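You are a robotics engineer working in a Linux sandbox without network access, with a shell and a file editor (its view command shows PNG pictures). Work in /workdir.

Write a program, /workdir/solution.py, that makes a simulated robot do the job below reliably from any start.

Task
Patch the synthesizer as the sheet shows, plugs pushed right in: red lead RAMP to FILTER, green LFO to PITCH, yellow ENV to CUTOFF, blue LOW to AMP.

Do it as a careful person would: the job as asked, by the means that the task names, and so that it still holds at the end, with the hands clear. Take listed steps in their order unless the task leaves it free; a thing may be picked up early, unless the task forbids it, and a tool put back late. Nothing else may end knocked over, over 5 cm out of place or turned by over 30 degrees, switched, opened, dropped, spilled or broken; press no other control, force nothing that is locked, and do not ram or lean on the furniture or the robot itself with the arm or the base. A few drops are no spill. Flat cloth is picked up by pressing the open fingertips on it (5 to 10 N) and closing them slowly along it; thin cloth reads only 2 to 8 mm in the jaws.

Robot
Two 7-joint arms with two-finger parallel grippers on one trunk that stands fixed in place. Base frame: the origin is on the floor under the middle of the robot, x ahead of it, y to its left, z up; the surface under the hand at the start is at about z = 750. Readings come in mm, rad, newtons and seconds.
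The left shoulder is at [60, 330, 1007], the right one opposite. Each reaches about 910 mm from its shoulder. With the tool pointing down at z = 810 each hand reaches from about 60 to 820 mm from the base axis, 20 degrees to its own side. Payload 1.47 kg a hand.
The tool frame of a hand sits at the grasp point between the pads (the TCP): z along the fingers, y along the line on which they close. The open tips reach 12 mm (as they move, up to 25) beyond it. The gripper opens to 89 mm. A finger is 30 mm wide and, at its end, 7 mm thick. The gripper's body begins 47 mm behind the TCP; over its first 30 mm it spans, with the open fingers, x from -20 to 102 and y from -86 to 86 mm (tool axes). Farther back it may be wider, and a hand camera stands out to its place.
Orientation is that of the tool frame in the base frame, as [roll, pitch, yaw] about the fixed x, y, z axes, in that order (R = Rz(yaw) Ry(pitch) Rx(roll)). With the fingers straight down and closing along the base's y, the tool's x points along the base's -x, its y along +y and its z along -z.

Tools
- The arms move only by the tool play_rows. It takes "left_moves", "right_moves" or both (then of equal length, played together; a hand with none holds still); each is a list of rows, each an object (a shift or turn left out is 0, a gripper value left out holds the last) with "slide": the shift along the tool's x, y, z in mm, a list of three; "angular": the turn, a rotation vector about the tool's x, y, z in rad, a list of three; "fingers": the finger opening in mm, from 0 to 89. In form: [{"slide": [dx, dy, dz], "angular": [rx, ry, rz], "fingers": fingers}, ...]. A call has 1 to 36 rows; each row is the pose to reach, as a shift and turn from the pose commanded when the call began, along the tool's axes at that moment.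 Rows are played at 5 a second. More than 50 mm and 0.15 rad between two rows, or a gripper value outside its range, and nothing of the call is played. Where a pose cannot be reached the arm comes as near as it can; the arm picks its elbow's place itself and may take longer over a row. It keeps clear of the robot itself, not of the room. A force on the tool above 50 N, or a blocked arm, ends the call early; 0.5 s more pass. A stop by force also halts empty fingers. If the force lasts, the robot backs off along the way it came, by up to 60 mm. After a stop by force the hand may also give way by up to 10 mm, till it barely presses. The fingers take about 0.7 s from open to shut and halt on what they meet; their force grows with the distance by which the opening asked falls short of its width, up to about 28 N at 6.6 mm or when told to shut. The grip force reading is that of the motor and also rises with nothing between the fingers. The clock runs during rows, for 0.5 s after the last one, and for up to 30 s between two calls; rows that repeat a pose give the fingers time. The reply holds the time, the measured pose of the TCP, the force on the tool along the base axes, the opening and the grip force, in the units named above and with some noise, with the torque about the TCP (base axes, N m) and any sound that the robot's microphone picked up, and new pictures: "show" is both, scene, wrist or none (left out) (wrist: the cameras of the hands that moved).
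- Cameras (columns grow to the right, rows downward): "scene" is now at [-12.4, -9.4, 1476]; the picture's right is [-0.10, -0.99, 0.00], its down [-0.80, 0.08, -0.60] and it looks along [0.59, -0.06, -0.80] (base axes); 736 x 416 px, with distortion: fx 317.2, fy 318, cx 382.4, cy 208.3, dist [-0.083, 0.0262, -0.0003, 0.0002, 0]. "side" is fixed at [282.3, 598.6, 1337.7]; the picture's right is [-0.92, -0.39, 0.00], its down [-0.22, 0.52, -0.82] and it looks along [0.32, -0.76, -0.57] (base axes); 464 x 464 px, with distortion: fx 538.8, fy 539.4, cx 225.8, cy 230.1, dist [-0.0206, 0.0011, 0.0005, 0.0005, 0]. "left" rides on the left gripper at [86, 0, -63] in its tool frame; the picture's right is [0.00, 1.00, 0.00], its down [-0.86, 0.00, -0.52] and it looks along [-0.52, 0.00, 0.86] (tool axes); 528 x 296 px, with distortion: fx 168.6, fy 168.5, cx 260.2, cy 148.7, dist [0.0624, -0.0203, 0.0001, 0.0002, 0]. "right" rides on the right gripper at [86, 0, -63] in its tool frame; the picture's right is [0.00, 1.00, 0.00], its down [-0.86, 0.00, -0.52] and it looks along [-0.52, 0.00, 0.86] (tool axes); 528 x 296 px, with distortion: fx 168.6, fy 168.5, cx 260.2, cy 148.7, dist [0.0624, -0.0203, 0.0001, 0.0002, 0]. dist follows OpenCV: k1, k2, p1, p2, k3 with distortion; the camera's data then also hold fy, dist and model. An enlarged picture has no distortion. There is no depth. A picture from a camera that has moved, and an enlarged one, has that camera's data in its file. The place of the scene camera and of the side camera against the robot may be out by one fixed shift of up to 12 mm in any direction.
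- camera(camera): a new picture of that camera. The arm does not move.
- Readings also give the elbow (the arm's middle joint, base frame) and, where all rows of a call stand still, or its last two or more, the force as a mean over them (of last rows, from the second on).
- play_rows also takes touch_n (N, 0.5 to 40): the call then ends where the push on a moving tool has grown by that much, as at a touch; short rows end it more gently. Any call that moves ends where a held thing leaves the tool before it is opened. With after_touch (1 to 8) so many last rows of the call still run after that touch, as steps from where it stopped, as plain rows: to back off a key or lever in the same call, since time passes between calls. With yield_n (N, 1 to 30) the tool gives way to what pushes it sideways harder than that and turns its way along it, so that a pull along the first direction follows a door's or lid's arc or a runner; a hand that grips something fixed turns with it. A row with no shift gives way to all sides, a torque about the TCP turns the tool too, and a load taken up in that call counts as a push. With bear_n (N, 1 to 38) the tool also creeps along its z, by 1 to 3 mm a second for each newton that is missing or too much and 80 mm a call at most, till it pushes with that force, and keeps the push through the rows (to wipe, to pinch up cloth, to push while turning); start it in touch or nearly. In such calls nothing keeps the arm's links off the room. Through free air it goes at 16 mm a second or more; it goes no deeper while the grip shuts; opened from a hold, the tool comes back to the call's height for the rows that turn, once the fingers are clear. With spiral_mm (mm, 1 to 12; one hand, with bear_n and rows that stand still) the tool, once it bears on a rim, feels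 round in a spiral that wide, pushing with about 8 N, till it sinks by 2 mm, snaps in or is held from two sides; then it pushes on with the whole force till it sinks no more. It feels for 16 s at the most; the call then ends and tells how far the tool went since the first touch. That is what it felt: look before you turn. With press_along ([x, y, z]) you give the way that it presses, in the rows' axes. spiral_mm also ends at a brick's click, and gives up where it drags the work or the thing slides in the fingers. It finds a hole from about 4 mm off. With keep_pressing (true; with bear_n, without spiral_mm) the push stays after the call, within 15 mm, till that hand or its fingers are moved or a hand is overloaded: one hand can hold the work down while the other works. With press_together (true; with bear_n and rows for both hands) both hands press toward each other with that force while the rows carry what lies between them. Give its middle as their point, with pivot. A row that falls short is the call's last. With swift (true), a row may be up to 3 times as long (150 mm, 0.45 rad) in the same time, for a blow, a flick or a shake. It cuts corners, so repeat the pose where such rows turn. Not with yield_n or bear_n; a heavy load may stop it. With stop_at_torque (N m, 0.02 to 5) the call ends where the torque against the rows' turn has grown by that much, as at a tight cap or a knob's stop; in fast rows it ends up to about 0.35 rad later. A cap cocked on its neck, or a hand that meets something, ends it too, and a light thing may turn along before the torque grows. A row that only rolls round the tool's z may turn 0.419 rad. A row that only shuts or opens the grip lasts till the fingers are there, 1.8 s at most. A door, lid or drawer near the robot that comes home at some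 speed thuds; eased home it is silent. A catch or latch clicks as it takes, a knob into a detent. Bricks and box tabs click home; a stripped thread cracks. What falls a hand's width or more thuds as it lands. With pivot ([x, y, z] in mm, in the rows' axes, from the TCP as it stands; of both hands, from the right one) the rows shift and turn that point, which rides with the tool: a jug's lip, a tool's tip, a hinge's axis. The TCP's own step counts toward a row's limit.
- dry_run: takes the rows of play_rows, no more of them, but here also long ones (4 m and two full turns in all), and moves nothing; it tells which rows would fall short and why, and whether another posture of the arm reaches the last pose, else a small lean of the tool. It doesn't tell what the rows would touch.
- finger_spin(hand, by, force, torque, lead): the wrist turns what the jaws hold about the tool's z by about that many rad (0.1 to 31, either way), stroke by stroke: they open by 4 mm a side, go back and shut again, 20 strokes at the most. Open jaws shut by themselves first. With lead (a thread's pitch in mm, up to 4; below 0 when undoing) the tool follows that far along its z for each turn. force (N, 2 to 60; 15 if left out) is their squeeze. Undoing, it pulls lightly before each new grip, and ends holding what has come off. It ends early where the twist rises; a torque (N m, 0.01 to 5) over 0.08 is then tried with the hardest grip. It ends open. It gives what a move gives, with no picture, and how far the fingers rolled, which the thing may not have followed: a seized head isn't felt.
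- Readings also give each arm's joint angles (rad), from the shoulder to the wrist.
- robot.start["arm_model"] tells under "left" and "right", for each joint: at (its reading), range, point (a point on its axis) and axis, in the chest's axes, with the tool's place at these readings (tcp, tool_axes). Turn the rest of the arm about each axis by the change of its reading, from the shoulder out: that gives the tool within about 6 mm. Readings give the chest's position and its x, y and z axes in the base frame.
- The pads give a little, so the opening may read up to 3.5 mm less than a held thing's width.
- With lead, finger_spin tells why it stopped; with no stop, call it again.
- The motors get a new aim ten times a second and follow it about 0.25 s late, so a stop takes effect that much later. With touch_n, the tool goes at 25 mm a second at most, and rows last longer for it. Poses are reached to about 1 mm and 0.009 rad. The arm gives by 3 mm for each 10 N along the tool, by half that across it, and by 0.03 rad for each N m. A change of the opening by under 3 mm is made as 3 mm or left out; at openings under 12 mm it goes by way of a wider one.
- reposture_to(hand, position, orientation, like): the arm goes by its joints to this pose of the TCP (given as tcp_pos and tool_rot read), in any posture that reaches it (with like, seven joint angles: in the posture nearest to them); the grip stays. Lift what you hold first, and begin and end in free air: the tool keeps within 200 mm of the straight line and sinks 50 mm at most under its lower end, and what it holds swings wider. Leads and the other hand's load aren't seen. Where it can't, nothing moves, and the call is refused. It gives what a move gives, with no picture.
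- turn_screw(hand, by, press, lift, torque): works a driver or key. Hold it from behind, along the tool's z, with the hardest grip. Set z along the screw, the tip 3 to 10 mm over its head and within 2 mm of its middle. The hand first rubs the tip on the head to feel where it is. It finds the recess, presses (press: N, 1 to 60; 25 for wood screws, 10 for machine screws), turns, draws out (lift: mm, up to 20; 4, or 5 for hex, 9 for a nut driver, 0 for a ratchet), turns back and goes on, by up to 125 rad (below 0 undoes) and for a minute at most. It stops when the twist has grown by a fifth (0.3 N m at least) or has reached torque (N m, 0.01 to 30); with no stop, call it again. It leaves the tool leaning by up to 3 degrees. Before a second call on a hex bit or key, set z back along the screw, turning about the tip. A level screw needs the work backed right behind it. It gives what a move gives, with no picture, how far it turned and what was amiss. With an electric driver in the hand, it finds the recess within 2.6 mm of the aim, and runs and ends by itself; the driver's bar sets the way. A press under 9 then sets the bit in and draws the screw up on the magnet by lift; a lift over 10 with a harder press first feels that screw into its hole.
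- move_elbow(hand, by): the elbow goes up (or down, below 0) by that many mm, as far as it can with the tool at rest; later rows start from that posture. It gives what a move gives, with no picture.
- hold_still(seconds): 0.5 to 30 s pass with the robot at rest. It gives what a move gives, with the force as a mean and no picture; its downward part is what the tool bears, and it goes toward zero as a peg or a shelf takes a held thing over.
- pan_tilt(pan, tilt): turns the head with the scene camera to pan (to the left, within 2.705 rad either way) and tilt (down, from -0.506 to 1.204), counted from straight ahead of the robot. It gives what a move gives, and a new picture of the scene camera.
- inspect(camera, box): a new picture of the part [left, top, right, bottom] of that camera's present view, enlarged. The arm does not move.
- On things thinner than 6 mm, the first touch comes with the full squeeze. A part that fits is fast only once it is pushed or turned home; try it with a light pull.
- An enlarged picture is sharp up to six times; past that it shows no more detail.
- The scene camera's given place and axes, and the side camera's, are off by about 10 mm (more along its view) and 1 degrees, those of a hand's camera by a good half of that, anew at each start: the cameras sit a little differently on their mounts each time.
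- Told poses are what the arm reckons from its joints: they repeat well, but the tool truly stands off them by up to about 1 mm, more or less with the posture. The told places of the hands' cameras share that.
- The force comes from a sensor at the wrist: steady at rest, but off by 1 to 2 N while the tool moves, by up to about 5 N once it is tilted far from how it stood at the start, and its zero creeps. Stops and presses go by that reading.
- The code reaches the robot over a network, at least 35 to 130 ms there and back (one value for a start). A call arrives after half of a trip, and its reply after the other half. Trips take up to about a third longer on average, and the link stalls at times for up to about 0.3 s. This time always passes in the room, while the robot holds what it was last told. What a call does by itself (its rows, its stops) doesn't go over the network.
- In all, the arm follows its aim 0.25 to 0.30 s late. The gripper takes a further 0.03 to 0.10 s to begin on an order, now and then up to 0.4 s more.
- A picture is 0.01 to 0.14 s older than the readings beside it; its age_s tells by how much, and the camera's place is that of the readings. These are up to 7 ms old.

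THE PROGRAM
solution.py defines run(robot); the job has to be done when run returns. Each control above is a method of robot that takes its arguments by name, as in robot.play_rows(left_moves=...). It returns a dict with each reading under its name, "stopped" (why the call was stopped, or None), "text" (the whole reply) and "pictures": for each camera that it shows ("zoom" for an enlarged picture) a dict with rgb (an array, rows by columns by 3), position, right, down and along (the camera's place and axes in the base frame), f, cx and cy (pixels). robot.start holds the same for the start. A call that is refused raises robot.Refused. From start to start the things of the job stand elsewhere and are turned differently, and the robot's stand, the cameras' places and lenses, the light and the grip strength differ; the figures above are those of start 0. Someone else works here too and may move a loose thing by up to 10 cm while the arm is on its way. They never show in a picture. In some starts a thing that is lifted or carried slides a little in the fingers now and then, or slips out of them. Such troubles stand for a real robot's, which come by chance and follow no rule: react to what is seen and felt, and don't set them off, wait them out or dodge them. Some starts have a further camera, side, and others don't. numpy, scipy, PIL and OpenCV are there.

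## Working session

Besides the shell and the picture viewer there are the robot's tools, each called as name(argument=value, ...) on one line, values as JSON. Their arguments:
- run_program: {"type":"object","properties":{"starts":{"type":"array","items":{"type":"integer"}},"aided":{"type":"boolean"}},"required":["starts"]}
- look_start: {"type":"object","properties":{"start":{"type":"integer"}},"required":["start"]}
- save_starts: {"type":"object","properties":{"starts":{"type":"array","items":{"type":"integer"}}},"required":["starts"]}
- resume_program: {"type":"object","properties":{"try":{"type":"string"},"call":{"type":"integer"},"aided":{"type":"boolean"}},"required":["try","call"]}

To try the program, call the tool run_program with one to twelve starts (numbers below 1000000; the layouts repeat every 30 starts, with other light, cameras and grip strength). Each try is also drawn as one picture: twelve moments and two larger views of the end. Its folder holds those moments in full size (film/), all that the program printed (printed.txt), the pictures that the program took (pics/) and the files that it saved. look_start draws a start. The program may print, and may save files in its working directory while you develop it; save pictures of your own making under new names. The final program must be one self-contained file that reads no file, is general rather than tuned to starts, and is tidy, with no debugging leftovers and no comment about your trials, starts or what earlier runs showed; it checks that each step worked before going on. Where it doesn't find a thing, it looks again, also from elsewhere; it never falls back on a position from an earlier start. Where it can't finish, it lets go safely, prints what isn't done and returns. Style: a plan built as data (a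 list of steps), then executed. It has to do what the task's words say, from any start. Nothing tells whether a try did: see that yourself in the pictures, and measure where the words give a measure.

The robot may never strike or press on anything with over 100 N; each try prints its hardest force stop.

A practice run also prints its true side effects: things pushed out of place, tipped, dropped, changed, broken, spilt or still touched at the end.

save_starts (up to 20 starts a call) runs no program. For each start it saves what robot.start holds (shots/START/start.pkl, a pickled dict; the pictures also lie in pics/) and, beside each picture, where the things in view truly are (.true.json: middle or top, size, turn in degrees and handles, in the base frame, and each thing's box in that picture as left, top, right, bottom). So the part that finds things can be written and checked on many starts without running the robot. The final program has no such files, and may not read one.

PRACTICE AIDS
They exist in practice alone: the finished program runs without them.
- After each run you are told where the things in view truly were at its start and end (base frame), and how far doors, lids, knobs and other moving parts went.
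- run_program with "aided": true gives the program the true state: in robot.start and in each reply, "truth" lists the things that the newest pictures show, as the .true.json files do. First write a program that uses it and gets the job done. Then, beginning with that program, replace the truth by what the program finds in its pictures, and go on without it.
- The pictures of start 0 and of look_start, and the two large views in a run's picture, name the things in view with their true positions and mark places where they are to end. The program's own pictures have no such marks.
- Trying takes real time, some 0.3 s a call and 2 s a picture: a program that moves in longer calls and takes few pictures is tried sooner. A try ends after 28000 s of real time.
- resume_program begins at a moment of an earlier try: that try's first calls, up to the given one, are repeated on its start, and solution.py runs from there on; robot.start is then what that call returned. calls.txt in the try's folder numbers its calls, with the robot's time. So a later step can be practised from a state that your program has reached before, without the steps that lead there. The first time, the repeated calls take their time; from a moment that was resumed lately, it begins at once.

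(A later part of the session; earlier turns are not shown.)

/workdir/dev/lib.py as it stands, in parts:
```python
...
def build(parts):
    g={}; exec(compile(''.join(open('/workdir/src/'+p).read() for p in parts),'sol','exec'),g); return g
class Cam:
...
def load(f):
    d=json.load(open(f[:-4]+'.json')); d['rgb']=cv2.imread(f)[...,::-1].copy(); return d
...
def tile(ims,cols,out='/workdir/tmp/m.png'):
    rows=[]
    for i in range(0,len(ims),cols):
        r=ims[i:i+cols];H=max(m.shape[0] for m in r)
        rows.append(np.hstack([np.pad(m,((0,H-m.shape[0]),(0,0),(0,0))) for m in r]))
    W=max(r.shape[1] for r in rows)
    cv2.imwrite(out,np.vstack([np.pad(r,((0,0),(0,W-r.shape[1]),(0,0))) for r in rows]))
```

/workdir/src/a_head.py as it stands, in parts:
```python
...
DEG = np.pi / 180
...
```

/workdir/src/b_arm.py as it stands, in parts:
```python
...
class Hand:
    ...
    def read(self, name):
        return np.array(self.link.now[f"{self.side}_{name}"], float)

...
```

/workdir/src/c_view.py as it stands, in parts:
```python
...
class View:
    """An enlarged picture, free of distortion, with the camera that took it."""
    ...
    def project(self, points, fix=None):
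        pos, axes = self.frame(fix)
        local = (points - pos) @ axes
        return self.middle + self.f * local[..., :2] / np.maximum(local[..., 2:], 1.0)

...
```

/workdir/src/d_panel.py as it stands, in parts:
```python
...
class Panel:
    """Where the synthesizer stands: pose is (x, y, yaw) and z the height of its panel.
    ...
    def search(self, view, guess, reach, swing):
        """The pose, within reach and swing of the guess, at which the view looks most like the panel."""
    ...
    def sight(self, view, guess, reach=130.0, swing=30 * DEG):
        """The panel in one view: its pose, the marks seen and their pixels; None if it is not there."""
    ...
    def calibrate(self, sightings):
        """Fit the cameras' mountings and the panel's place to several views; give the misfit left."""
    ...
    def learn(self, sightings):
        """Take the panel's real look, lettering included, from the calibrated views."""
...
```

```bash
cd /workdir; cat src/d_panel.py src/e_plugs.py
```

```text
# ---------------------------------------------------------------- finding the synthesizer

def panel_grid(x0, x1, y0, y1, step):
    x, y = np.meshgrid(np.arange(x0, x1 + step / 2, step), np.arange(y0, y1 + step / 2, step), indexing="ij")
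    return np.stack([x, y, np.zeros_like(x)], -1)


def blurred(image, sigma):
    return cv2.GaussianBlur(image, (0, 0), max(float(sigma), 0.3))


def peak(scores):
    """The highest score and its place, to a fraction of a cell; None for the place if it lies on the border."""
    i, j = np.unravel_index(scores.argmax(), scores.shape)
    if not (0 < i < scores.shape[0] - 1 and 0 < j < scores.shape[1] - 1):
        return scores[i, j], None
    lines = scores[i - 1:i + 2, j], scores[i, j - 1:j + 2]
    return scores[i, j], np.array([i, j]) + [(a - c) / min(2 * (a - 2 * b + c), -1e-9) for a, b, c in lines]


class Panel:
    """Where the synthesizer stands: pose is (x, y, yaw) and z the height of its panel.

    Until the cameras are calibrated the panel may look too large or small; a pose then has a scale as well.
    """

    STEP, FACE = 0.5, (-80.0, 26.0, -118.0, 118.0)
    GRID = panel_grid(*FACE, STEP)

    def __init__(self):
        self.pose, self.z, self.calibrated = None, TABLE_Z + CASE_HEIGHT, False
        x, y = self.GRID[..., 0], self.GRID[..., 1]
        face = np.zeros(x.shape, np.float32)
        for jack in JACKS.values():
            ring = np.hypot(x - jack[0], y - jack[1])
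            face[(ring > 3.8) & (ring < 9.2)] = 0.6
            face[(abs(x + 20) < 6.5) & (abs(y - jack[1]) < 21)] = 0.8
            face[(abs(x + 67) < 4) & (abs(y - jack[1]) < 17)] = 0.4
        self.face = blurred(face, 1.5)
        self.marks = [(jack, np.array([11.5, 11.5])) for jack in JACKS.values()]

    @property
    def yaw(self):
        return self.pose[2]

    @property
    def table(self):
        return self.z - CASE_HEIGHT

    def to_base(self, points, pose=None):
        x, y, yaw, scale = (*(self.pose if pose is None else pose), 1.0)[:4]
        return scale * np.asarray(points, float) @ turn(UP * yaw).T + [x, y, self.z]

    def to_panel(self, points):
        return (points - self.to_base(np.zeros(3))) @ turn(UP * self.yaw)

    def box(self, low, high):
        return box_between(low, high, self.to_base(np.zeros(3)), turn(UP * self.yaw))

    def outline(self, margin=0.0):
        return self.to_base(around(np.array([-25.0, 0.0, 0.0]), 65 + margin, 130 + margin))

    def shades(self, view, place, blur):
        """The view's brightness, smoothed over blur mm; strong colours count as dark."""
        return blurred(np.sqrt(view.rgb.min(2).astype(np.float32) + 4), blur * view.scale(place))

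    def search(self, view, guess, reach, swing):
        """The pose, within reach and swing of the guess, at which the view looks most like the panel."""
        step, (x0, x1, y0, y1) = 2.0, self.FACE
        image = self.shades(view, self.to_base(np.zeros(3), guess), 1.2)
        pattern = blurred(self.face, 2.4)[::4, ::4]
        pattern = pattern - blurred(pattern, 5)
        grid, best = panel_grid(x0 - reach, x1 + reach, y0 - reach, y1 + reach, step), (0.0, None)
        yaws = guess[2] + np.linspace(-swing, swing, 2 * int(swing / (2.5 * DEG)) + 1)
        for rest in product(yaws) if self.calibrated else product(yaws, (0.86, 0.93, 1.0, 1.07, 1.15)):
            pose = (*guess[:2], *rest)
            flat = view.sample(image, self.to_base(grid, pose))
            flat = flat - blurred(flat, 5)
            flat = flat / (np.sqrt(blurred(flat ** 2, 8)) + 0.3)
            score, cell = peak(cv2.matchTemplate(flat, pattern, cv2.TM_CCORR) / np.abs(pattern).sum())
            if cell is not None and score > best[0]:
                best = score, np.array([*self.to_base([*(cell * step - reach), 0], pose)[:2], *rest])
        return best

    def match(self, view, pose, slack=5.0):
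        """The marks of the panel that the view shows near their places for this pose, and their pixels."""
        image = self.shades(view, self.to_base(np.zeros(3), pose), 0.4)
        points, pixels = [], []
        for mark, half in self.marks:
            (i, j), (di, dj) = ((mark[:2] - self.FACE[::2]) / self.STEP).astype(int), (half / self.STEP).astype(int)
            x, y = half + slack
            grid = self.to_base(panel_grid(-x, x, -y, y, self.STEP) + mark, pose)
            if not view.shows(view.project(grid[[0, 0, -1, -1], [0, -1, 0, -1]])).all():
                continue
            pattern = self.face[i - di:i + di + 1, j - dj:j + dj + 1]
            score, cell = peak(cv2.matchTemplate(view.sample(image, grid), pattern, cv2.TM_CCOEFF_NORMED))
            if cell is not None and score > 0.68:
                points.append(mark)
                pixels.append(view.project(self.to_base(mark + [*(cell * self.STEP - slack), 0], pose)))
        return np.array(points), np.array(pixels)

    def sight(self, view, guess, reach=130.0, swing=30 * DEG):
        """The panel in one view: its pose, the marks seen and their pixels; None if it is not there."""
        _, pose = self.search(view, guess, reach, swing)
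        for slack in (7.0, 3.0):
            if pose is None:
                return None
            points, pixels = self.match(view, pose, slack)
            if len(points) < 4:
                return None
            seen = view.on_level(pixels, self.z)
            pose = least_squares(lambda p: (self.to_base(points, p) - seen)[:, :2].ravel(), pose,
                                 loss="cauchy", x_scale="jac").x
        good = dist(self.to_base(points, pose), seen) < 4
        if good.sum() < 4 or np.ptp(points[good, 1]) < 40:
            return None
        return pose[:3], points[good], pixels[good]

    def calibrate(self, sightings):
        """Fit the cameras' mountings and the panel's place to several views; give the misfit left."""
        cameras = list(dict.fromkeys(view.camera for view, _, _ in sightings))
        doubt = np.concatenate([camera.doubt for camera in cameras])

        def misfit(x):
            fixes = dict(zip(cameras, (x[4:] * doubt).reshape(-1, 6)))
            errors = []
            for view, points, pixels in sightings:
                places = self.to_base(points, x[:3]) + UP * x[3]
                errors.append((view.project(places, fixes[view.camera]) - pixels) / view.scale(places)[:, None])
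            return np.concatenate(errors).ravel()

        start = np.concatenate([self.pose[:3], [0.0], np.concatenate([camera.fix for camera in cameras]) / doubt])
        x = least_squares(lambda x: np.concatenate([misfit(x) / 0.6, x[3:4] / 1.5, x[4:]]), start,
                          loss="soft_l1", f_scale=2.0, x_scale="jac").x
        error = float(np.percentile(np.abs(misfit(x)), 95))
        if error < 2.5:
            self.pose, self.z, self.calibrated = x[:3], self.z + x[3], True
            for camera, fix in zip(cameras, (x[4:] * doubt).reshape(-1, 6)):
                camera.fix = fix
        return error

    def learn(self, sightings):
        """Take the panel's real look, lettering included, from the calibrated views."""
        faces = []
        for view, _, _ in sightings:
            grid = self.to_base(self.GRID)
            face = view.sample(self.shades(view, grid[0, 0], 0.4), grid)
            shown = view.shows(view.project(grid))
            faces.append(np.where(shown, (face - face[shown].mean()) / face[shown].std(), np.nan))
        self.face = np.nan_to_num(np.nanmedian(faces, 0)).astype(np.float32)
        self.marks += [(np.array([x, JACKS[name][1], 0.0]), np.array([9.0, 18.0]))
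                       for x in (-20.0, -67.0) for name in ROWS[0]]


# ---------------------------------------------------------------- finding plugs

# Hue and its tolerance, in degrees, and the saturation that marks the core of each lead's colour.
COLOURS = {"red": (-5, 15, 0.36), "green": (135, 45, 0.24), "yellow": (48, 13, 0.48), "blue": (220, 25, 0.3)}


def colour_mask(view, colour, scale):
    """Pixels of a colour: its saturated cores, grown over gloss and shade to where the chroma falls off."""
    hue, tolerance, core = COLOURS[colour]
    image = blurred(view.rgb.astype(np.float32), 0.7)
    grey = np.median(image[::4, ::4].reshape(-1, 3), 0) + 5
    h, s, v = cv2.split(cv2.cvtColor(image * np.clip(grey.mean() / grey, 0.85, 1.2), cv2.COLOR_RGB2HSV))
    chroma = s * v * (np.abs((h - hue + 180) % 360 - 180) < tolerance)

    def widest(values, mm):
        size = 2 * max(int(round(mm * scale)), 2) + 1
        return cv2.dilate(values, cv2.getStructuringElement(cv2.MORPH_ELLIPSE, (size, size)))

    near_core = widest((chroma > core * (v + 12)).astype(np.uint8), 6.0)
    return near_core & (chroma > 0.4 * widest(chroma, 2.5)) & (chroma > 0.3 * core * v + 6)


class Silhouette:
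    """What a view shows of one colour, as the signed distance to its edge in pixels; below zero inside."""

    def __init__(self, view, colour, near):
        self.view, mask = view, colour_mask(view, colour, view.scale(near))
        _, labels, stats, _ = cv2.connectedComponentsWithStats(1 - mask, connectivity=4)
        mask[(stats[:, cv2.CC_STAT_AREA] < 70 * view.scale(near) ** 2)[labels]] = 1
        inside, outside = (cv2.distanceTransform(m, cv2.DIST_L2, cv2.DIST_MASK_PRECISE) for m in (mask, 1 - mask))
        self.edge = blurred(np.minimum(outside - inside + mask - 0.5, 500), 0.8)

    def depth(self, points):
        """How far, in mm, the points appear outside of the colour."""
        pixels = self.view.project(points)
        edge = map_coordinates(self.edge, [pixels[..., 1], pixels[..., 0]], order=1, mode="nearest")
        return np.where(self.view.shows(pixels), edge / self.view.scale(points), 10.0)

    def bearings(self, plug):
        """Unit vectors across the plug: sideways as seen from the camera, and toward the cord in the picture."""
        ray = unit(plug.shoulder + plug.tail * BARREL / 2 - self.view.frame()[0])
        side = unit(np.cross(plug.tail, ray))
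        return side, np.cross(side, plug.tail) * -np.sign(plug.tail @ ray + 1e-9)

    def misfit(self, plug):
        """How far the plug's outline lies from the colour's edge, point by point."""
        side, back = self.bearings(plug)
        along, radius, angle = OUTLINE.T[:, :, None]
        return self.depth(plug.shoulder + along * plug.tail + radius * (np.cos(angle) * side + np.sin(angle) * back))

    def likeness(self, plug):
        """From 0 to 1: is the colour where the plug's barrel and boot would be, and not beside them?"""
        side, _ = self.bearings(plug)
        along, across, weight = PROBES.T
        inside = np.clip(0.5 - self.depth(plug.shoulder + along[:, None] * plug.tail + across[:, None] * side), 0, 1)
        return float(inside @ weight)


def plug_outline():
    """Points of a plug's outline, as distance from the shoulder, radius and angle round the axis."""
    flanks = [(a, RADIUS, 0) for a in np.linspace(3, BARREL - 3, 6)]
    boot = [(BARREL + 4, 4.0, 0), (BARREL + 8, 3.3, 0)]
    rims = [(0, RADIUS, -a * DEG) for a in (25, 40, 50, 58)] + [(BARREL, RADIUS, a * DEG) for a in (15, 30)]
    half = np.array(flanks + boot + rims)
    return np.vstack([half, half * [1, 1, -1] + [0, 0, np.pi]])


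def plug_probes():
    """Points in and beside a plug, as distance from the shoulder, distance aside and weight."""
    groups = [(0.8, product(np.linspace(2, BARREL - 2, 6), (-4.5, 0, 4.5))),
              (0.2, product(BARREL + np.array([3, 6, 9, 13]), (0,))),
              (-0.5, product(np.linspace(2, BARREL - 2, 6), (-10, 10))),
              (-0.3, product((-8, -12, -16), (-2, 0, 2))),
              (-0.3, product(BARREL + np.array([8, 12]), (-7, 7)))]
    groups = [(weight, list(points)) for weight, points in groups]
    return np.array([(*point, weight / len(points)) for weight, points in groups for point in points])


OUTLINE, PROBES = plug_outline(), plug_probes()


def fit_plug(silhouettes, guess, doubts):
    """The plug that fits the silhouettes best, and the misfit of most of its outline.

    doubts(plug) gives the departures from what is expected, each in units of its uncertainty.
    """
    side = unit(np.cross(guess.tail, UP if abs(guess.tail[2]) < 0.9 else [1.0, 0.0, 0.0]))
    other = np.cross(guess.tail, side)

    def plug_at(x):
        tail = unit(guess.tail + (x[3] * side + x[4] * other) / 25)
        return Plug(guess.shoulder + x[:3] + (guess.tail - tail) * BARREL / 2, tail)

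    def errors(x, soft):
        plug = plug_at(x)
        misfit = np.concatenate([s.misfit(plug) for s in silhouettes])
        return np.concatenate([np.sign(misfit) * soft * np.sqrt(np.log1p((misfit / soft) ** 2)) / 0.8, doubts(plug)])

    x = np.zeros(5)
    for soft in (4.0, 0.8):
        x = least_squares(lambda v: errors(v - 100, soft), x + 100, diff_step=5e-4, max_nfev=25, xtol=1e-5).x - 100
    plug = plug_at(x)
    return plug, max(float(np.percentile(np.abs(s.misfit(plug)), 70)) for s in silhouettes)


def middle(plug):
    return plug.shoulder + plug.tail * BARREL / 2


def lying_at(z, height=2.0, slope=0.15):
    return lambda plug: [(middle(plug)[2] - z) / height, plug.tail[2] / slope]


def spot_plugs(silhouette, level):
    """Plugs in one view, taken to lie at the height level(pixel), which is None where none can be."""
    view, edge = silhouette.view, silhouette.edge
    rows, columns = np.nonzero((edge <= cv2.erode(edge, np.ones((5, 5)))) & (edge < -1.5))
    order = np.argsort(edge[rows, columns])
    tried, found = [], []
    for pixel in np.stack([columns, rows], 1)[order][:400]:
        z = level(pixel)
        if z is None:
            continue
        place = view.on_level(pixel, z)
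        if not 3.8 < -edge[pixel[1], pixel[0]] / view.scale(place) < 16 or any(dist(place, p) < 13 for p in tried):
            continue
        tried.append(place)
        tails = [heading(a * DEG) for a in range(0, 360, 15)]
        guess = max((Plug(place - tail * a, tail) for tail in tails for a in (7, 12, 16, 20, 25)),
                    key=silhouette.likeness)
        plug, _ = fit_plug([silhouette], guess, lying_at(z))
        found.append((silhouette.likeness(plug), plug))
    plugs = []
    for likeness, plug in sorted(found, key=lambda item: -item[0]):
        if likeness > 0.55 and all(dist(middle(plug), middle(other)) > 13 for _, other in plugs):
            plugs.append((likeness, plug))
    return plugs
```

```bash
cd /workdir; cat src/t_survey.py dev/lib.py tmp/t.py
```

```text
import pickle,sys
def run(robot):
    np.set_printoptions(precision=2,suppress=True,linewidth=200)
    link=Link(robot); hands={s:Hand(link,s) for s in SIDES}; log=[]; out=open('out.txt','w')
    def say(*a): print(*a,file=out,flush=True)
    pic=link.call('pan_tilt',pan=0.0,tilt=0.9)['pictures']['scene']
    cams={s:Camera(link,s,robot.start['pictures'][s],hands[s]) for s in SIDES}; cams['scene']=Camera(link,'scene',pic)
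    def look(tag,c,pts):
        v=cams[c].look(pts); log.append(dict(tag=tag,cam=c,pic=link.now['pictures']['zoom'],truth=link.now['truth'],pose=hands[c].pose if c in hands else None)); pickle.dump(log,open('log.pkl','wb')); return v
    def park(h,boxes):
        h.travel([[(np.array([340.,h.sign*345,1130]),tool_axes(0,0))]],[0],boxes,tries=30)
    for h in hands.values():
        h.grip(30); park(h,[box_between((200,-2000,0),(2000,2000,TABLE_Z+120))])
    wide=look('first','scene',around(np.array([560,0,780.]),300,520))
    P=Panel(); _,P.pose=P.search(wide,np.array([580,0,0.]),330,40*DEG)
    v=look('panel','scene',P.outline(30)); P.pose,*m=P.sight(v,P.pose); S=[(v,*m)]; say(P.pose,len(m[0]))
    def boxes(h): return [box_between((200,-2000,0),(2000,2000,TABLE_Z)),P.box((-90,-130,-56),(90,130,20)),P.box((250,-450,-56),(400,150,250)),P.box((-2000,-900,-800),(2000,-530,1500))]+hands['left' if h.side=='right' else 'right'].boxes()
    for s,h in hands.items():
        for azs,tilts in (((-75,-60,-45),(70,60)),((-90,-60,-30),(5,15,25)),((45,30,15),(60,50))):
            opts=list(product(enumerate(azs),enumerate(tilts)))
            ch=[[cams[s].aim(P.to_base([-20,0,0]),250,tool_axes(P.yaw+h.sign*a*DEG,t*DEG))] for (_,a),(_,t) in opts]
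            i,_=h.travel(ch,[.5*(i+j) for (i,_),(j,_) in opts],boxes(h))
            v=look('cal',s,P.outline(30)); r=P.sight(v,P.pose); say(s,opts[i],h.joints,link.now['time'],r and (r[0],len(r[1])))
            if r: P.pose=r[0]; S.append((v,*r[1:]))
            if azs[0]!=-90: look('all',s,None)
        park(h,boxes(h))
    say('cal',P.calibrate(S),P.pose*[1,1,57.3],P.z,{k:c.fix*[1,1,1,57,57,57] for k,c in cams.items()})
    for c in COLOURS:
        s='left' if c in('red','green') else 'right'; h=hands[s]
        ps=spot_plugs(Silhouette(wide,c,P.to_base([0,0,0])),lambda p:757); ps=[p for l,p in ps if P.to_panel(p.shoulder)[0]<150]
        if not ps: continue
        Q=ps[0]; u=Q.tail; mid=Q.shoulder+6*u; say(c,Q)
        n=unit(np.cross(UP,u)); ch=[]
        for lean in (15,0,-15,180,195):
            p,r=pose_for(plug_in_hand(lean*DEG,6,5),Q,-n if lean<90 else n)
            ch.append([(p+120*UP+35*n,r),(p+120*UP-35*n,r),(p+14*UP,r)])
        try: i,_=h.travel(ch,np.arange(len(ch))*1.5,boxes(h))
        except Trouble as e: say(c,e); continue
        look('plug '+c,s,around(mid,60)); h.slide(*ch[i][1]); look('plug '+c,s,around(mid,60))
        st=h.slide(ch[i][2][0]+30*UP,touch=4); look('near '+c,s,around(mid,45)); say(c,i,st,dist(h.pose[0],ch[i][2][0]+30*UP)); h.shift(100*UP)
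        if c in ('green','blue'): park(h,boxes(h))
import sys,json,glob,pickle,cv2,numpy as np,time
np.set_printoptions(precision=2,suppress=True,linewidth=200)
def build(parts):
    g={}; exec(compile(''.join(open('/workdir/src/'+p).read() for p in parts),'sol','exec'),g); return g
class Cam:
    def __init__(s,name): s.name=name; s.fix=np.zeros(6); s.doubt=np.array([10,10,30,.0175,.0175,.0175])*(1 if name=='scene' else .6)
def load(f):
    d=json.load(open(f[:-4]+'.json')); d['rgb']=cv2.imread(f)[...,::-1].copy(); return d
def draw(G,im,view,plug,col=(255,255,255),k=1):
    s=G['Silhouette'].__new__(G['Silhouette']); s.view=view
    side,back=s.bearings(plug); along,radius,angle=G['OUTLINE'].T[:,:,None]
    P=plug.shoulder+along*plug.tail+radius*(np.cos(angle)*side+np.sin(angle)*back)
    for p in view.project(np.vstack([P,plug.shoulder-30*plug.tail])): cv2.circle(im,tuple(int(round(c)) for c in ((p+.5)*k-.5)*8),6,col,-1,cv2.LINE_AA,3)
def tile(ims,cols,out='/workdir/tmp/m.png'):
    rows=[]
    for i in range(0,len(ims),cols):
        r=ims[i:i+cols];H=max(m.shape[0] for m in r)
        rows.append(np.hstack([np.pad(m,((0,H-m.shape[0]),(0,0),(0,0))) for m in r]))
    W=max(r.shape[1] for r in rows)
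    cv2.imwrite(out,np.vstack([np.pad(r,((0,0),(0,W-r.shape[1]),(0,0))) for r in rows]))
import sys; sys.path.insert(0,'/workdir/dev')
from lib import *
G=build(['a_head.py','b_arm.py','c_view.py','d_panel.py','e_plugs.py']); globals().update(G)
ims=[]
for run in sys.argv[1:]:
  L=pickle.load(open(run+'/log.pkl','rb'))
  C={k:Cam(k) for k in ('scene','left','right')}; P=Panel(); wide=View(C['scene'],L[0]['pic']); _,P.pose=P.search(wide,np.array([580,0,0.]),330,20*DEG)
  V=[View(C[l['cam']],l['pic']) for l in L if l['tag'] in ('panel','cal')]
  for it in range(3):
    S=[]
    for v in V:
        r=P.sight(v,P.pose,80,10*DEG)
        if r: S.append((v,*r[1:])); P.pose=r[0]
    e=P.calibrate(S)
    if it==1: P.learn(S)
  print(run,[len(s[1]) for s in S],round(e,2),P.pose*[1,1,57.3],round(P.z,1),[c.fix*[1,1,1,57,57,57] for k,c in C.items()],[(t['centre'],t['yaw']) for l in L for t in l['truth'] if t['name']=='patch synthesizer'][:1])
  for c in COLOURS:
    ls=[l for l in L if l['tag'].endswith(' '+c)]
    if not ls: continue
    vs=[View(C[l['cam']],l['pic']) for l in ls]; tcp=ls[-1]['pose'][0]
    ps=[p for l,p in spot_plugs(Silhouette(wide,c,P.to_base([0,0,0])),lambda p:757)]; Q=min(ps,key=lambda p:dist(middle(p)[:2],tcp[:2]))
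    T=min([t for l in L for t in l['truth'] if t['name']==c+' plug'],key=lambda t:dist(t['centre'],Q.shoulder)); u=heading((T['yaw']-90)*DEG); sh=np.array(T['centre'])-6.5*u; n=np.cross(UP,u)
    def err(p): return ((p.shoulder-sh)@np.array([u,n,UP]).T).round(1).tolist(),round(wrap(azimuth_of(p.tail)-azimuth_of(u))/DEG,1),round(p.tail[2]/DEG,1)
    t=time.time(); sl=[Silhouette(v,c,Q.shoulder) for v in vs]
    F,m=fit_plug(sl[:2],Q,lying_at(757,8,.3)); F2,m2=fit_plug(sl,F,lying_at(757,8,.3))
    print('  ',c,err(Q),'|',err(F),round(m,2),'|',err(F2),round(m2,2),[round(s.likeness(F),2) for s in sl],round(time.time()-t,2))
    for v,s in list(zip(vs,sl))[::2]:
        im=v.rgb[...,::-1].copy(); im[abs(s.edge)<.5]=(255,0,255); draw(G,im,v,F2); x,y=v.project(middle(F2)).astype(int); im=np.pad(im,((150,150),(150,150),(0,0)))[y+40:y+270,x+70:x+230]; ims.append(im)
if len(sys.argv)==2: ims=[cv2.resize(i,None,fx=2,fy=2,interpolation=cv2.INTER_CUBIC) for i in ims]
tile(ims,4 if len(sys.argv)==2 else 8)
```

View /workdir/runs/009_start17/pics/008_zoom.png

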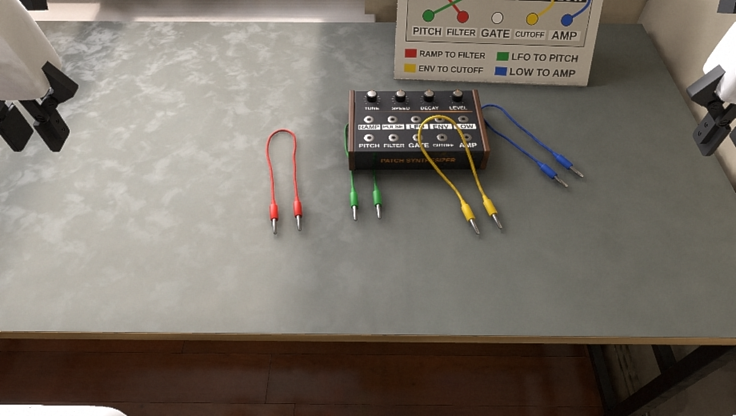

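```bash
cd /workdir; cat dev/e2.py; ls runs/011_start18 runs/011_start18/pics | head -80; cat runs/011_start18/out.txt; cat tmp/mont.py; python3 -c "
import json,glob
for f in glob.glob('shots/18/pics/*scene*.true.json'): print(open(f).read()[:3000])"
```

```text
import os
def run(robot):
    N=int(os.getcwd().split('start')[-1]); mode='ABC'[N//30]
    bot=Bot(robot)
    T=robot.start['truth']
    sy=[t for t in T if t['name']=='patch synthesizer'][0]
    yaw=np.radians(sy['yaw']+90); Rz=Rot.from_euler('z',yaw).as_matrix(); C=np.array([*sy['centre'][:2],750.])
    def state(w):
        T=robot.inspect(camera='scene',box=[230,130,530,300])['truth']
        print(w,[(t['name'],t['centre'],t.get('yaw'),t.get('tilt')) for t in T if t['name'] in ('patch synthesizer',c+' plug')])
    c,h,o,s=('green','left','right',1) if N%30 in (17,28,5) else ('yellow','right','left',-1)
    t=sorted([t for t in T if t['name']==c+' plug'],key=lambda t:s*t['centre'][1])[0 if mode=='A' else 1]
    psi=np.radians(t['yaw']-90); u=np.array([np.cos(psi),np.sin(psi),0]); sh=np.array(t['centre'])-6.5*u
    g=grip_point(0); R=tool_axes(psi,0)
    bot.move(o,np.array([400,-s*330,1050.]))
    bot.joints(h,bot.arm[h].solve(sh+[0,0,150]-R@g,R,[0.5,0,0,2,0,1.3,0])[0][0])
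    bot.move(h,sh-R@g,R,28); bot.move(h,f=0,hold=2); bot.tell(h,'shut')
    p=sh-R@g
    if mode=='A':
        loc=Rz.T@(sh-C); k=max(0,max((-84-loc[0])/(Rz.T@u)[0],(abs(loc[1])-129)/max(1e-3,-s*(Rz.T@u)[1]))-50)
        for i in range(1,13):
            bot.move(h,p+u*k*min(1,i/3)+[0,0,30*i],R,step=10); bot.tell(h,'lift')
            if bot.now['stopped']: break
            if i in (8,10): state('s')
        state('end')
        return
    Ro=tool_axes(yaw+np.pi,0)
    if mode=='B':
        P=C+Rz@[-82-16,-s*124,42]
        bot.joints(o,bot.arm[o].solve(P-Rz[:,0]*10+[0,0,100],Ro,bot.q(o))[0][0])
        bot.move(o,P-Rz[:,0]*10,Ro,30); robot.camera(camera=o)
        bot.move(o,P+Rz[:,0]*6,Ro,step=1.5,touch_n=2); bot.tell(o,'touch'); print(Rz.T@(bot.pose(o)[0]-C))
        bot.move(o,f=0,hold=3); bot.tell(o,'shut'); robot.camera(camera=o)
        P=bot.pose(o)[0]
        for z in (4,8,12): bot.move(o,P+[0,0,z],step=2); bot.tell(o,'up')
        state('up')
    else:
        P=C+Rz@[-82-16,-s*60,65]
        bot.joints(o,bot.arm[o].solve(P-Rz[:,0]*10+[0,0,100],Ro,bot.q(o))[0][0])
        bot.move(o,P-Rz[:,0]*10,Ro,40); robot.camera(camera=o)
        bot.move(o,P+Rz[:,0]*6,Ro,step=1.5,touch_n=2); bot.tell(o,'touch'); print(Rz.T@(bot.pose(o)[0]-C))
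        P=bot.pose(o)[0]
        for z in (0,4,8,12): bot.move(o,P+[0,0,z]+Rz[:,0]*(4+z*.8),step=1.5); bot.tell(o,'up')
        state('up')
    for k in range(1,6):
        bot.move(h,p+[0,0,15]+(-u*.8+Rz[:,1]*s*.6)*40*k,R,step=10); bot.tell(h,'pull'); bot.tell(o,'     hold')
    state('pulled')
    bot.move(o,P,step=2); bot.move(o,f=30); state('end')
runs/011_start18:
calls.txt
film
film.png
log.pkl
out.txt
pics
printed.txt
solution.py

runs/011_start18/pics:
000_left.json
000_left.png
000_right.json
000_right.png
000_scene.json
000_scene.png
000_side.json
000_side.png
001_scene.json
001_scene.png
008_zoom.json
008_zoom.png
009_zoom.json
009_zoom.png
012_zoom.json
012_zoom.png
013_zoom.json
013_zoom.png
015_zoom.json
015_zoom.png
018_zoom.json
018_zoom.png
019_zoom.json
019_zoom.png
023_zoom.json
023_zoom.png
024_zoom.json
024_zoom.png
026_zoom.json
026_zoom.png
029_zoom.json
029_zoom.png
030_zoom.json
030_zoom.png
034_zoom.json
034_zoom.png
036_zoom.json
036_zoom.png
039_zoom.json
039_zoom.png
042_zoom.json
042_zoom.png
044_zoom.json
044_zoom.png
047_zoom.json
047_zoom.png
052_zoom.json
052_zoom.png
054_zoom.json
054_zoom.png
057_zoom.json
057_zoom.png
060_zoom.json
060_zoom.png
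062_zoom.json
062_zoom.png
065_zoom.json
065_zoom.png
[652.45  26.24  -0.04] 10
left ((0, -75), (0, 70)) [-0.02  0.44 -0.02  2.02  1.49  1.19 -2.4 ] 17.2 (array([608.96,   9.69,  -0.03]), 9)
left ((0, -90), (0, 5)) [ 0.61  0.55 -0.08  1.33  0.12  1.22 -1.09] 20.0 (array([612.17,  11.84,  -0.04]), 10)
left ((0, 45), (1, 50)) [ 1.05  0.55 -0.11  1.55 -0.84  1.31  2.05] 24.7 (array([610.26,  18.5 ,  -0.03]), 4)
right ((0, -75), (0, 70)) [-0.04  0.28  0.14  2.25  1.66  1.03 -2.49] 31.5 (array([610.06,  12.07,  -0.02]), 9)
right ((0, -90), (0, 5)) [ 0.74  0.62 -0.23  1.23  0.21  1.27 -1.06] 34.4 (array([609.34,  13.01,  -0.01]), 9)
right ((0, 45), (0, 60)) [ 0.98  0.79  0.16  1.29 -1.07  1.62  2.19] 39.1 (array([605.21,  11.83,  -0.01]), 9)
cal 1.4597334544400256 [607.2   13.66  -1.67] 806.8362354837182 {'left': array([ 1.53,  2.19, 24.8 , -0.01,  0.36, -0.31]), 'right': array([-1.08, -1.59,  5.29, -0.17, -0.36,  1.03]), 'scene': array([ 8.27,  1.08, 27.63, -1.8 ,  0.21, -0.38])}
red Plug(shoulder=array([442.78, 209.85, 757.31]), tail=array([ 0.93, -0.37, -0.02]))
red 0 False 0.746115286464856
green Plug(shoulder=array([453.14, 114.44, 757.11]), tail=array([ 0.94, -0.35,  0.  ]))
green 0 False 0.8509358238424122
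yellow Plug(shoulder=array([ 683.31, -190.61,  758.22]), tail=array([ 0.98,  0.17, -0.05]))
yellow 1 False 0.7030735044104668
blue Plug(shoulder=array([ 609.57, -270.01,  757.49]), tail=array([ 0.98,  0.2 , -0.  ]))
blue 0 False 0.48644492588818605
import sys,cv2,numpy as np
# usage: mont.py out cols scale files...
out,cols,sc=sys.argv[1],int(sys.argv[2]),float(sys.argv[3])
ims=[]
for f in sys.argv[4:]:
    im=cv2.imread(f); im=cv2.resize(im,None,fx=sc,fy=sc,interpolation=cv2.INTER_CUBIC if sc>1 else cv2.INTER_AREA)
    cv2.putText(im,f.split('/')[-1][:-4],(3,14),0,0.5,(0,255,255),1); ims.append(im)
rows=[]
for i in range(0,len(ims),cols):
    r=ims[i:i+cols];H=max(m.shape[0] for m in r)
    rows.append(np.hstack([np.pad(m,((0,H-m.shape[0]),(0,0),(0,0))) for m in r]))
W=max(r.shape[1] for r in rows)
cv2.imwrite(out,np.vstack([np.pad(r,((0,0),(0,W-r.shape[1]),(0,0))) for r in rows]))
{"time_s": 0.0, "things": [{"name": "red patch lead", "centre": [569.0, 178.0, 753.0], "corners": [[473.0, 198.0, 757.0], [633.0, 129.0, 752.0], [645.0, 159.0, 752.0], [490.0, 236.0, 757.0]], "top_z": 757.0, "box": [316, 178, 353, 221]}, {"name": "red plug", "centre": [458.0, 250.0, 757.0], "size": [14.0, 14.0, 73.0], "yaw": 66.0, "tilt": 90, "foot_top_z": [750.0, 764.0], "box": [300, 215, 317, 233]}, {"name": "red plug", "centre": [441.0, 212.0, 757.0], "size": [14.0, 14.0, 73.0], "yaw": 66.0, "tilt": 90, "foot_top_z": [750.0, 764.0], "box": [312, 220, 329, 240]}, {"name": "green patch lead", "centre": [553.0, 179.0, 756.0], "corners": [[484.0, 102.0, 757.0], [495.0, 99.0, 757.0], [615.0, 228.0, 753.0], [592.0, 246.0, 753.0]], "top_z": 759.0, "box": [320, 183, 364, 220]}, {"name": "green plug", "centre": [466.0, 153.0, 757.0], "size": [14.0, 14.0, 73.0], "yaw": 70.0, "tilt": 90, "foot_top_z":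 [750.0, 764.0], "box": [335, 215, 350, 235]}, {"name": "green plug", "centre": [452.0, 113.0, 757.0], "size": [14.0, 14.0, 73.0], "yaw": 70.0, "tilt": 90, "foot_top_z": [750.0, 764.0], "box": [348, 219, 363, 241]}, {"name": "yellow patch lead", "centre": [767.0, -136.0, 773.0], "corners": [[711.0, -147.0, 757.0], [721.0, -188.0, 757.0], [799.0, -163.0, 783.0], [786.0, -86.0, 758.0]], "top_z": 816.0, "box": [428, 149, 461, 169]}, {"name": "yellow plug", "centre": [678.0, -155.0, 757.0], "size": [14.0, 14.0, 73.0], "yaw": 103.0, "tilt": 90, "foot_top_z": [749.0, 765.0], "box": [446, 169, 454, 187]}, {"name": "yellow plug", "centre": [687.0, -195.0, 757.0], "size": [14.0, 14.0, 73.0], "yaw": 103.0, "tilt": 90, "foot_top_z": [749.0, 765.0], "box": [459, 168, 467, 185]}, {"name": "blue patch lead", "centre": [735.0, -262.0, 753.0], "corners": [[646.0, -269.0, 757.0], [654.0, -310.0, 757.0], [803.0, -274.0, 752.0], [786.0, -214.0, 752.0]], "top_z": 757.0, "box": [463, 153, 501, 188]}, {"name": "blue plug", "centre": [612.0, -276.0, 757.0], "size": [14.0, 14.0, 73.0], "yaw": 102.0, "tilt": 90, "foot_top_z": [750.0, 764.0], "box": [486, 187, 496, 207]}, {"name": "blue plug", "centre": [621.0, -317.0, 757.0], "size": [14.0, 14.0, 73.0], "yaw": 102.0, "tilt": 90, "foot_top_z": [750.0, 764.0], "box": [499, 186, 509, 206]}, {"name": "synthesizer tune knob", "centre": [666.0, 96.0, 814.0], "handles": [[666.0, 96.0, 816.0]], "moves": "turns", "axis": [0.0, 0.0, -1.0], "pivot": [666.0, 96.0, 806.0], "now": 135.0, "shut_open": [0.0, 270.0], "box": [367, 157, 374, 165]}, {"name": "synthesizer level knob", "centre": [661.0, -72.0, 814.0], "handles": [[661.0, -72.0, 816.0]], "moves": "turns", "axis": [0.0, 0.0, -1.0], "pivot": [661.0, -72.0, 806.0], "now": 135.0, "shut_open": [0.0, 270.0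], "box": [423, 163, 431, 171]}, {"name": "patch synthesizer", "centre": [608.0, 13.0, 779.0], "size": [258.0, 169.0, 58.0], "yaw": -92.0, "tilt": 0, "foot_top_z": [750.0, 808.0], "box": [348, 156, 441, 217]}, {"name": "synthesizer speed knob", "centre": [665.0, 40.0, 814.0], "handles": [[665.
```

```bash
cd /workdir; cat > tmp/s.py <<'E'
import sys; sys.path.insert(0,'/workdir/dev')
from lib import *
L=pickle.load(open('runs/011_start18/log.pkl','rb'))
ims=[]
for l in L:
    if l['tag'] in('all','first'):
        im=np.array(l['pic']['rgb'])[...,::-1].copy(); print(l['tag'],l['cam'],im.shape,l['pic']['f'],l['pic']['position']); ims.append(im)
print(set(t['name'] for l in L for t in l['truth']))
tile(ims,2)
E
python3 tmp/s.py
```

```text
first scene (416, 736, 3) 503.4 [  -9.8    0.  1478.6]
all left (296, 528, 3) 163.7 [ 599.   179.8 1001.3]
all left (296, 528, 3) 163.7 [ 533.7  -40.8 1043.2]
all right (296, 528, 3) 163.7 [ 545.6 -133.5 1000.2]
all right (296, 528, 3) 163.7 [ 503.5   97.4 1024.6]
{'red plug', 'yellow patch lead', 'yellow plug', 'patch sheet', 'synthesizer speed knob', 'synthesizer tune knob', 'blue plug', 'synthesizer decay knob', 'synthesizer level knob', 'blue patch lead', 'green patch lead', 'patch synthesizer', 'red patch lead', 'green plug'}
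```

View /workdir/tmp/m.png

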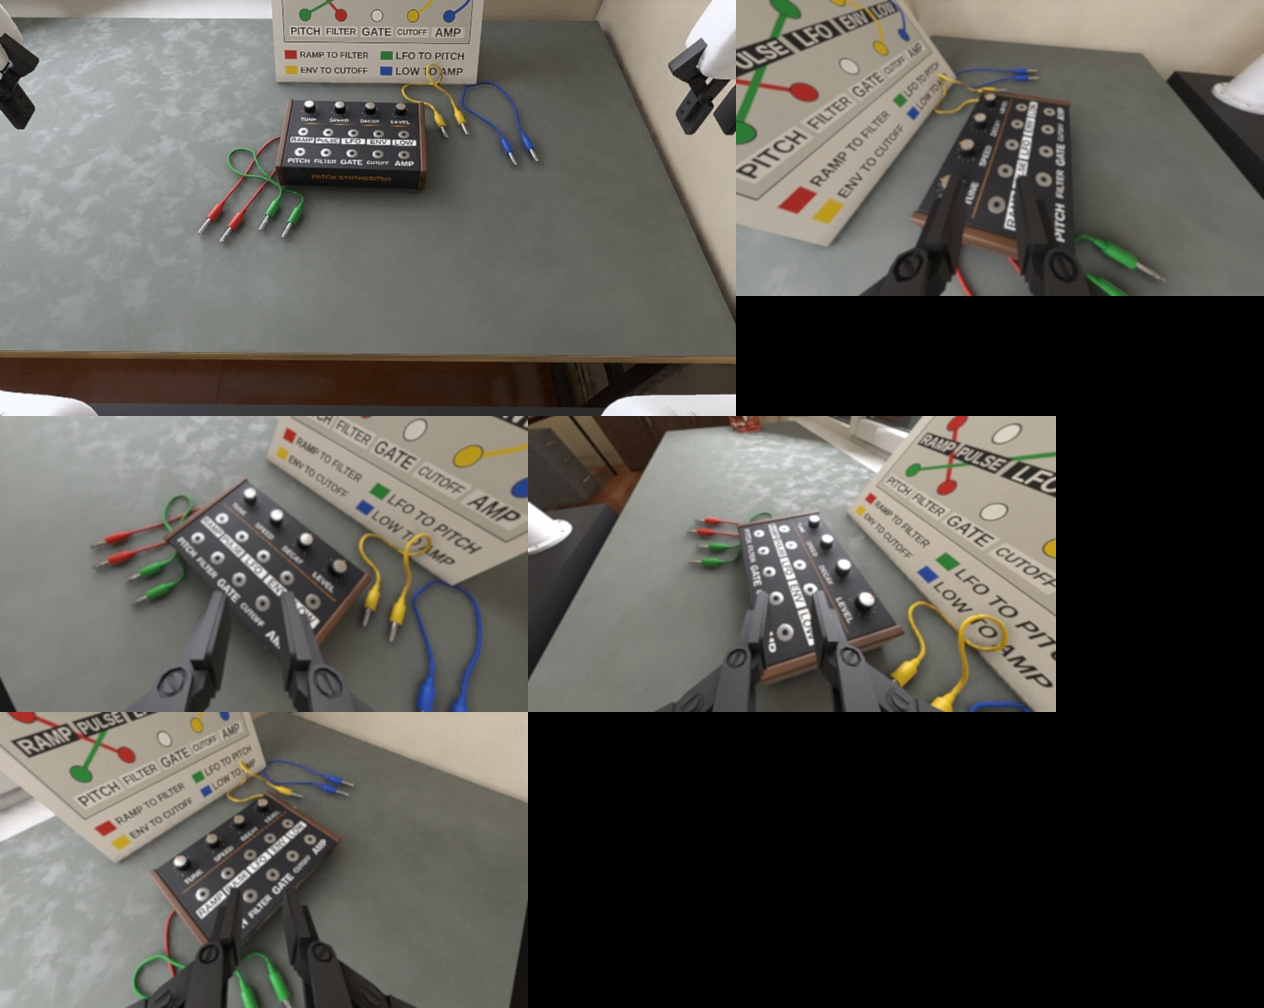

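```bash
cd /workdir; cat > tmp/s.py <<'E'
import sys; sys.path.insert(0,'/workdir/dev')
from lib import *
G=build(['a_head.py','b_arm.py','c_view.py','d_panel.py','e_plugs.py']); globals().update(G)
L=pickle.load(open('runs/011_start18/log.pkl','rb'))
print([t for l in L for t in l['truth'] if t['name']=='patch sheet'][:1])
for n in range(30):
    T=[t for f in glob.glob(f'shots/{n}/pics/*.true.json') for t in json.load(open(f))['things']]
    s=[t for t in T if t['name']=='patch sheet'][:1]; y=[t for t in T if t['name']=='patch synthesizer'][:1]
    print(n,[(t['centre'],t.get('size'),t.get('yaw'),t.get('tilt')) for t in s+y])
C={k:Cam(k) for k in ('scene','left','right')}; P=Panel(); wide=View(C['scene'],L[0]['pic']); _,P.pose=P.search(wide,np.array([580,0,0.]),330,20*DEG)
V=[View(C[l['cam']],l['pic']) for l in L if l['tag'] in ('panel','cal')]
for it in range(3):
    S=[]
    for v in V:
        r=P.sight(v,P.pose,80,10*DEG)
        if r: S.append((v,*r[1:])); P.pose=r[0]
    e=P.calibrate(S)
    if it==1: P.learn(S)
A=[View(C[l['cam']],l['pic']) for l in L if l['tag'] in('first','all')]
off=[(0,0),(736,0),(0,416),(528,416),(0,712)]
pts={'red':[(290.5,55),(796,198),(289.5,436),(870.5,498),(105,829)],'yellow':[(291.5,70),(827,211),(282,453),(872,513),(120.5,843)],
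'green':[(385.5,55.5),(904,101),(380,491),(945,562),(198,777)],'blue':[(385.5,71),(913,113.5),(366,507),(928,575),(205,792)],
'BL':[(276,81),(830,245),(267,460),(848,514),(116,862)],'BR':[(477.5,84),(956,72),(457,585),None,(267,764)],
'PITCH':[(305,15),(745,132),None,(913,470),(81,774)],'FILTER':[(341,15.5),(803,91),None,(946,487),(126,754)],'CUTOFF':[(413,16),(880,47),(468,456),None,(197,725)],'RAMP':[None,None,None,(958,423),None]}
for k,ps in pts.items():
    ob=[(v,np.array(p)-o) for v,p,o in zip(A,ps,off) if p]
    if len(ob)<2: continue
    r=least_squares(lambda x:np.concatenate([v.project(x)-p for v,p in ob]),[800,0,800.]); print(k,r.x,np.abs(r.fun).max().round(1))
E
python3 tmp/s.py
```

```text
[{'name': 'patch sheet', 'centre': [898.0, -29.0, 883.0], 'size': [420.0, 193.0, 265.0], 'yaw': -90.0, 'tilt': 0, 'foot_top_z': [750.0, 1015.0]}]
0 [([525.0, -92.0, 779.0], [258.0, 169.0, 58.0], -90.0, 0)]
1 [([539.0, -139.0, 779.0], [258.0, 169.0, 58.0], -88.0, 0)]
2 []
3 [([608.0, -25.0, 779.0], [258.0, 169.0, 58.0], -94.0, 0)]
4 [([549.0, 20.0, 779.0], [258.0, 169.0, 58.0], -97.0, 0)]
5 [([672.0, 19.0, 779.0], [258.0, 169.0, 58.0], -97.0, 0)]
6 [([608.0, 10.0, 779.0], [258.0, 169.0, 58.0], -91.0, 0)]
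7 [([570.0, -23.0, 779.0], [258.0, 169.0, 58.0], -87.0, 0)]
8 [([531.0, -76.0, 779.0], [258.0, 169.0, 58.0], -88.0, 0)]
9 [([597.0, 75.0, 779.0], [258.0, 169.0, 58.0], -93.0, 0)]
10 [([575.0, -25.0, 779.0], [258.0, 169.0, 58.0], -92.0, 0)]
11 [([626.0, -35.0, 779.0], [258.0, 169.0, 58.0], -93.0, 0)]
12 [([554.0, -72.0, 779.0], [258.0, 169.0, 58.0], -93.0, 0)]
13 [([503.0, -82.0, 779.0], [258.0, 169.0, 58.0], -87.0, 0)]
14 [([613.0, 28.0, 779.0], [258.0, 169.0, 58.0], -89.0, 0)]
15 []
16 [([632.0, -28.0, 779.0], [258.0, 169.0, 58.0], -82.0, 0)]
17 [([684.0, -76.0, 779.0], [258.0, 169.0, 58.0], -89.0, 0)]
18 [([608.0, 13.0, 779.0], [258.0, 169.0, 58.0], -92.0, 0)]
19 [([538.0, -81.0, 779.0], [258.0, 169.0, 58.0], -98.0, 0)]
20 [([532.0, -41.0, 779.0], [258.0, 169.0, 58.0], -91.0, 0)]
21 [([652.0, 20.0, 779.0], [258.0, 169.0, 58.0], -90.0, 0)]
22 [([542.0, -25.0, 779.0], [258.0, 169.0, 58.0], -94.0, 0)]
23 [([618.0, -135.0, 779.0], [258.0, 169.0, 58.0], -92.0, 0)]
24 []
25 [([634.0, 64.0, 779.0], [258.0, 169.0, 58.0], -90.0, 0)]
26 []
27 [([561.0, -78.0, 779.0], [258.0, 169.0, 58.0], -82.0, 0)]
28 [([628.0, -37.0, 779.0], [258.0, 169.0, 58.0], -89.0, 0)]
29 [([687.0, -37.0, 779.0], [258.0, 169.0, 58.0], -94.0, 0)]
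red [831.7  148.4  803.25] 1.2
yellow [831.8  148.59 763.41] 7.5
green [824.96 -49.32 804.7 ] 2.4
blue [817.6  -50.   772.88] 1.7
BL [806.75 180.17 749.07] 1.4
BR [ 798.37 -240.35  763.37] 3.1
PITCH [864.4  112.32 869.53] 3.7
FILTER [869.55  43.44 870.27] 1.6
CUTOFF [ 867.96 -101.02  872.02] 1.6
```

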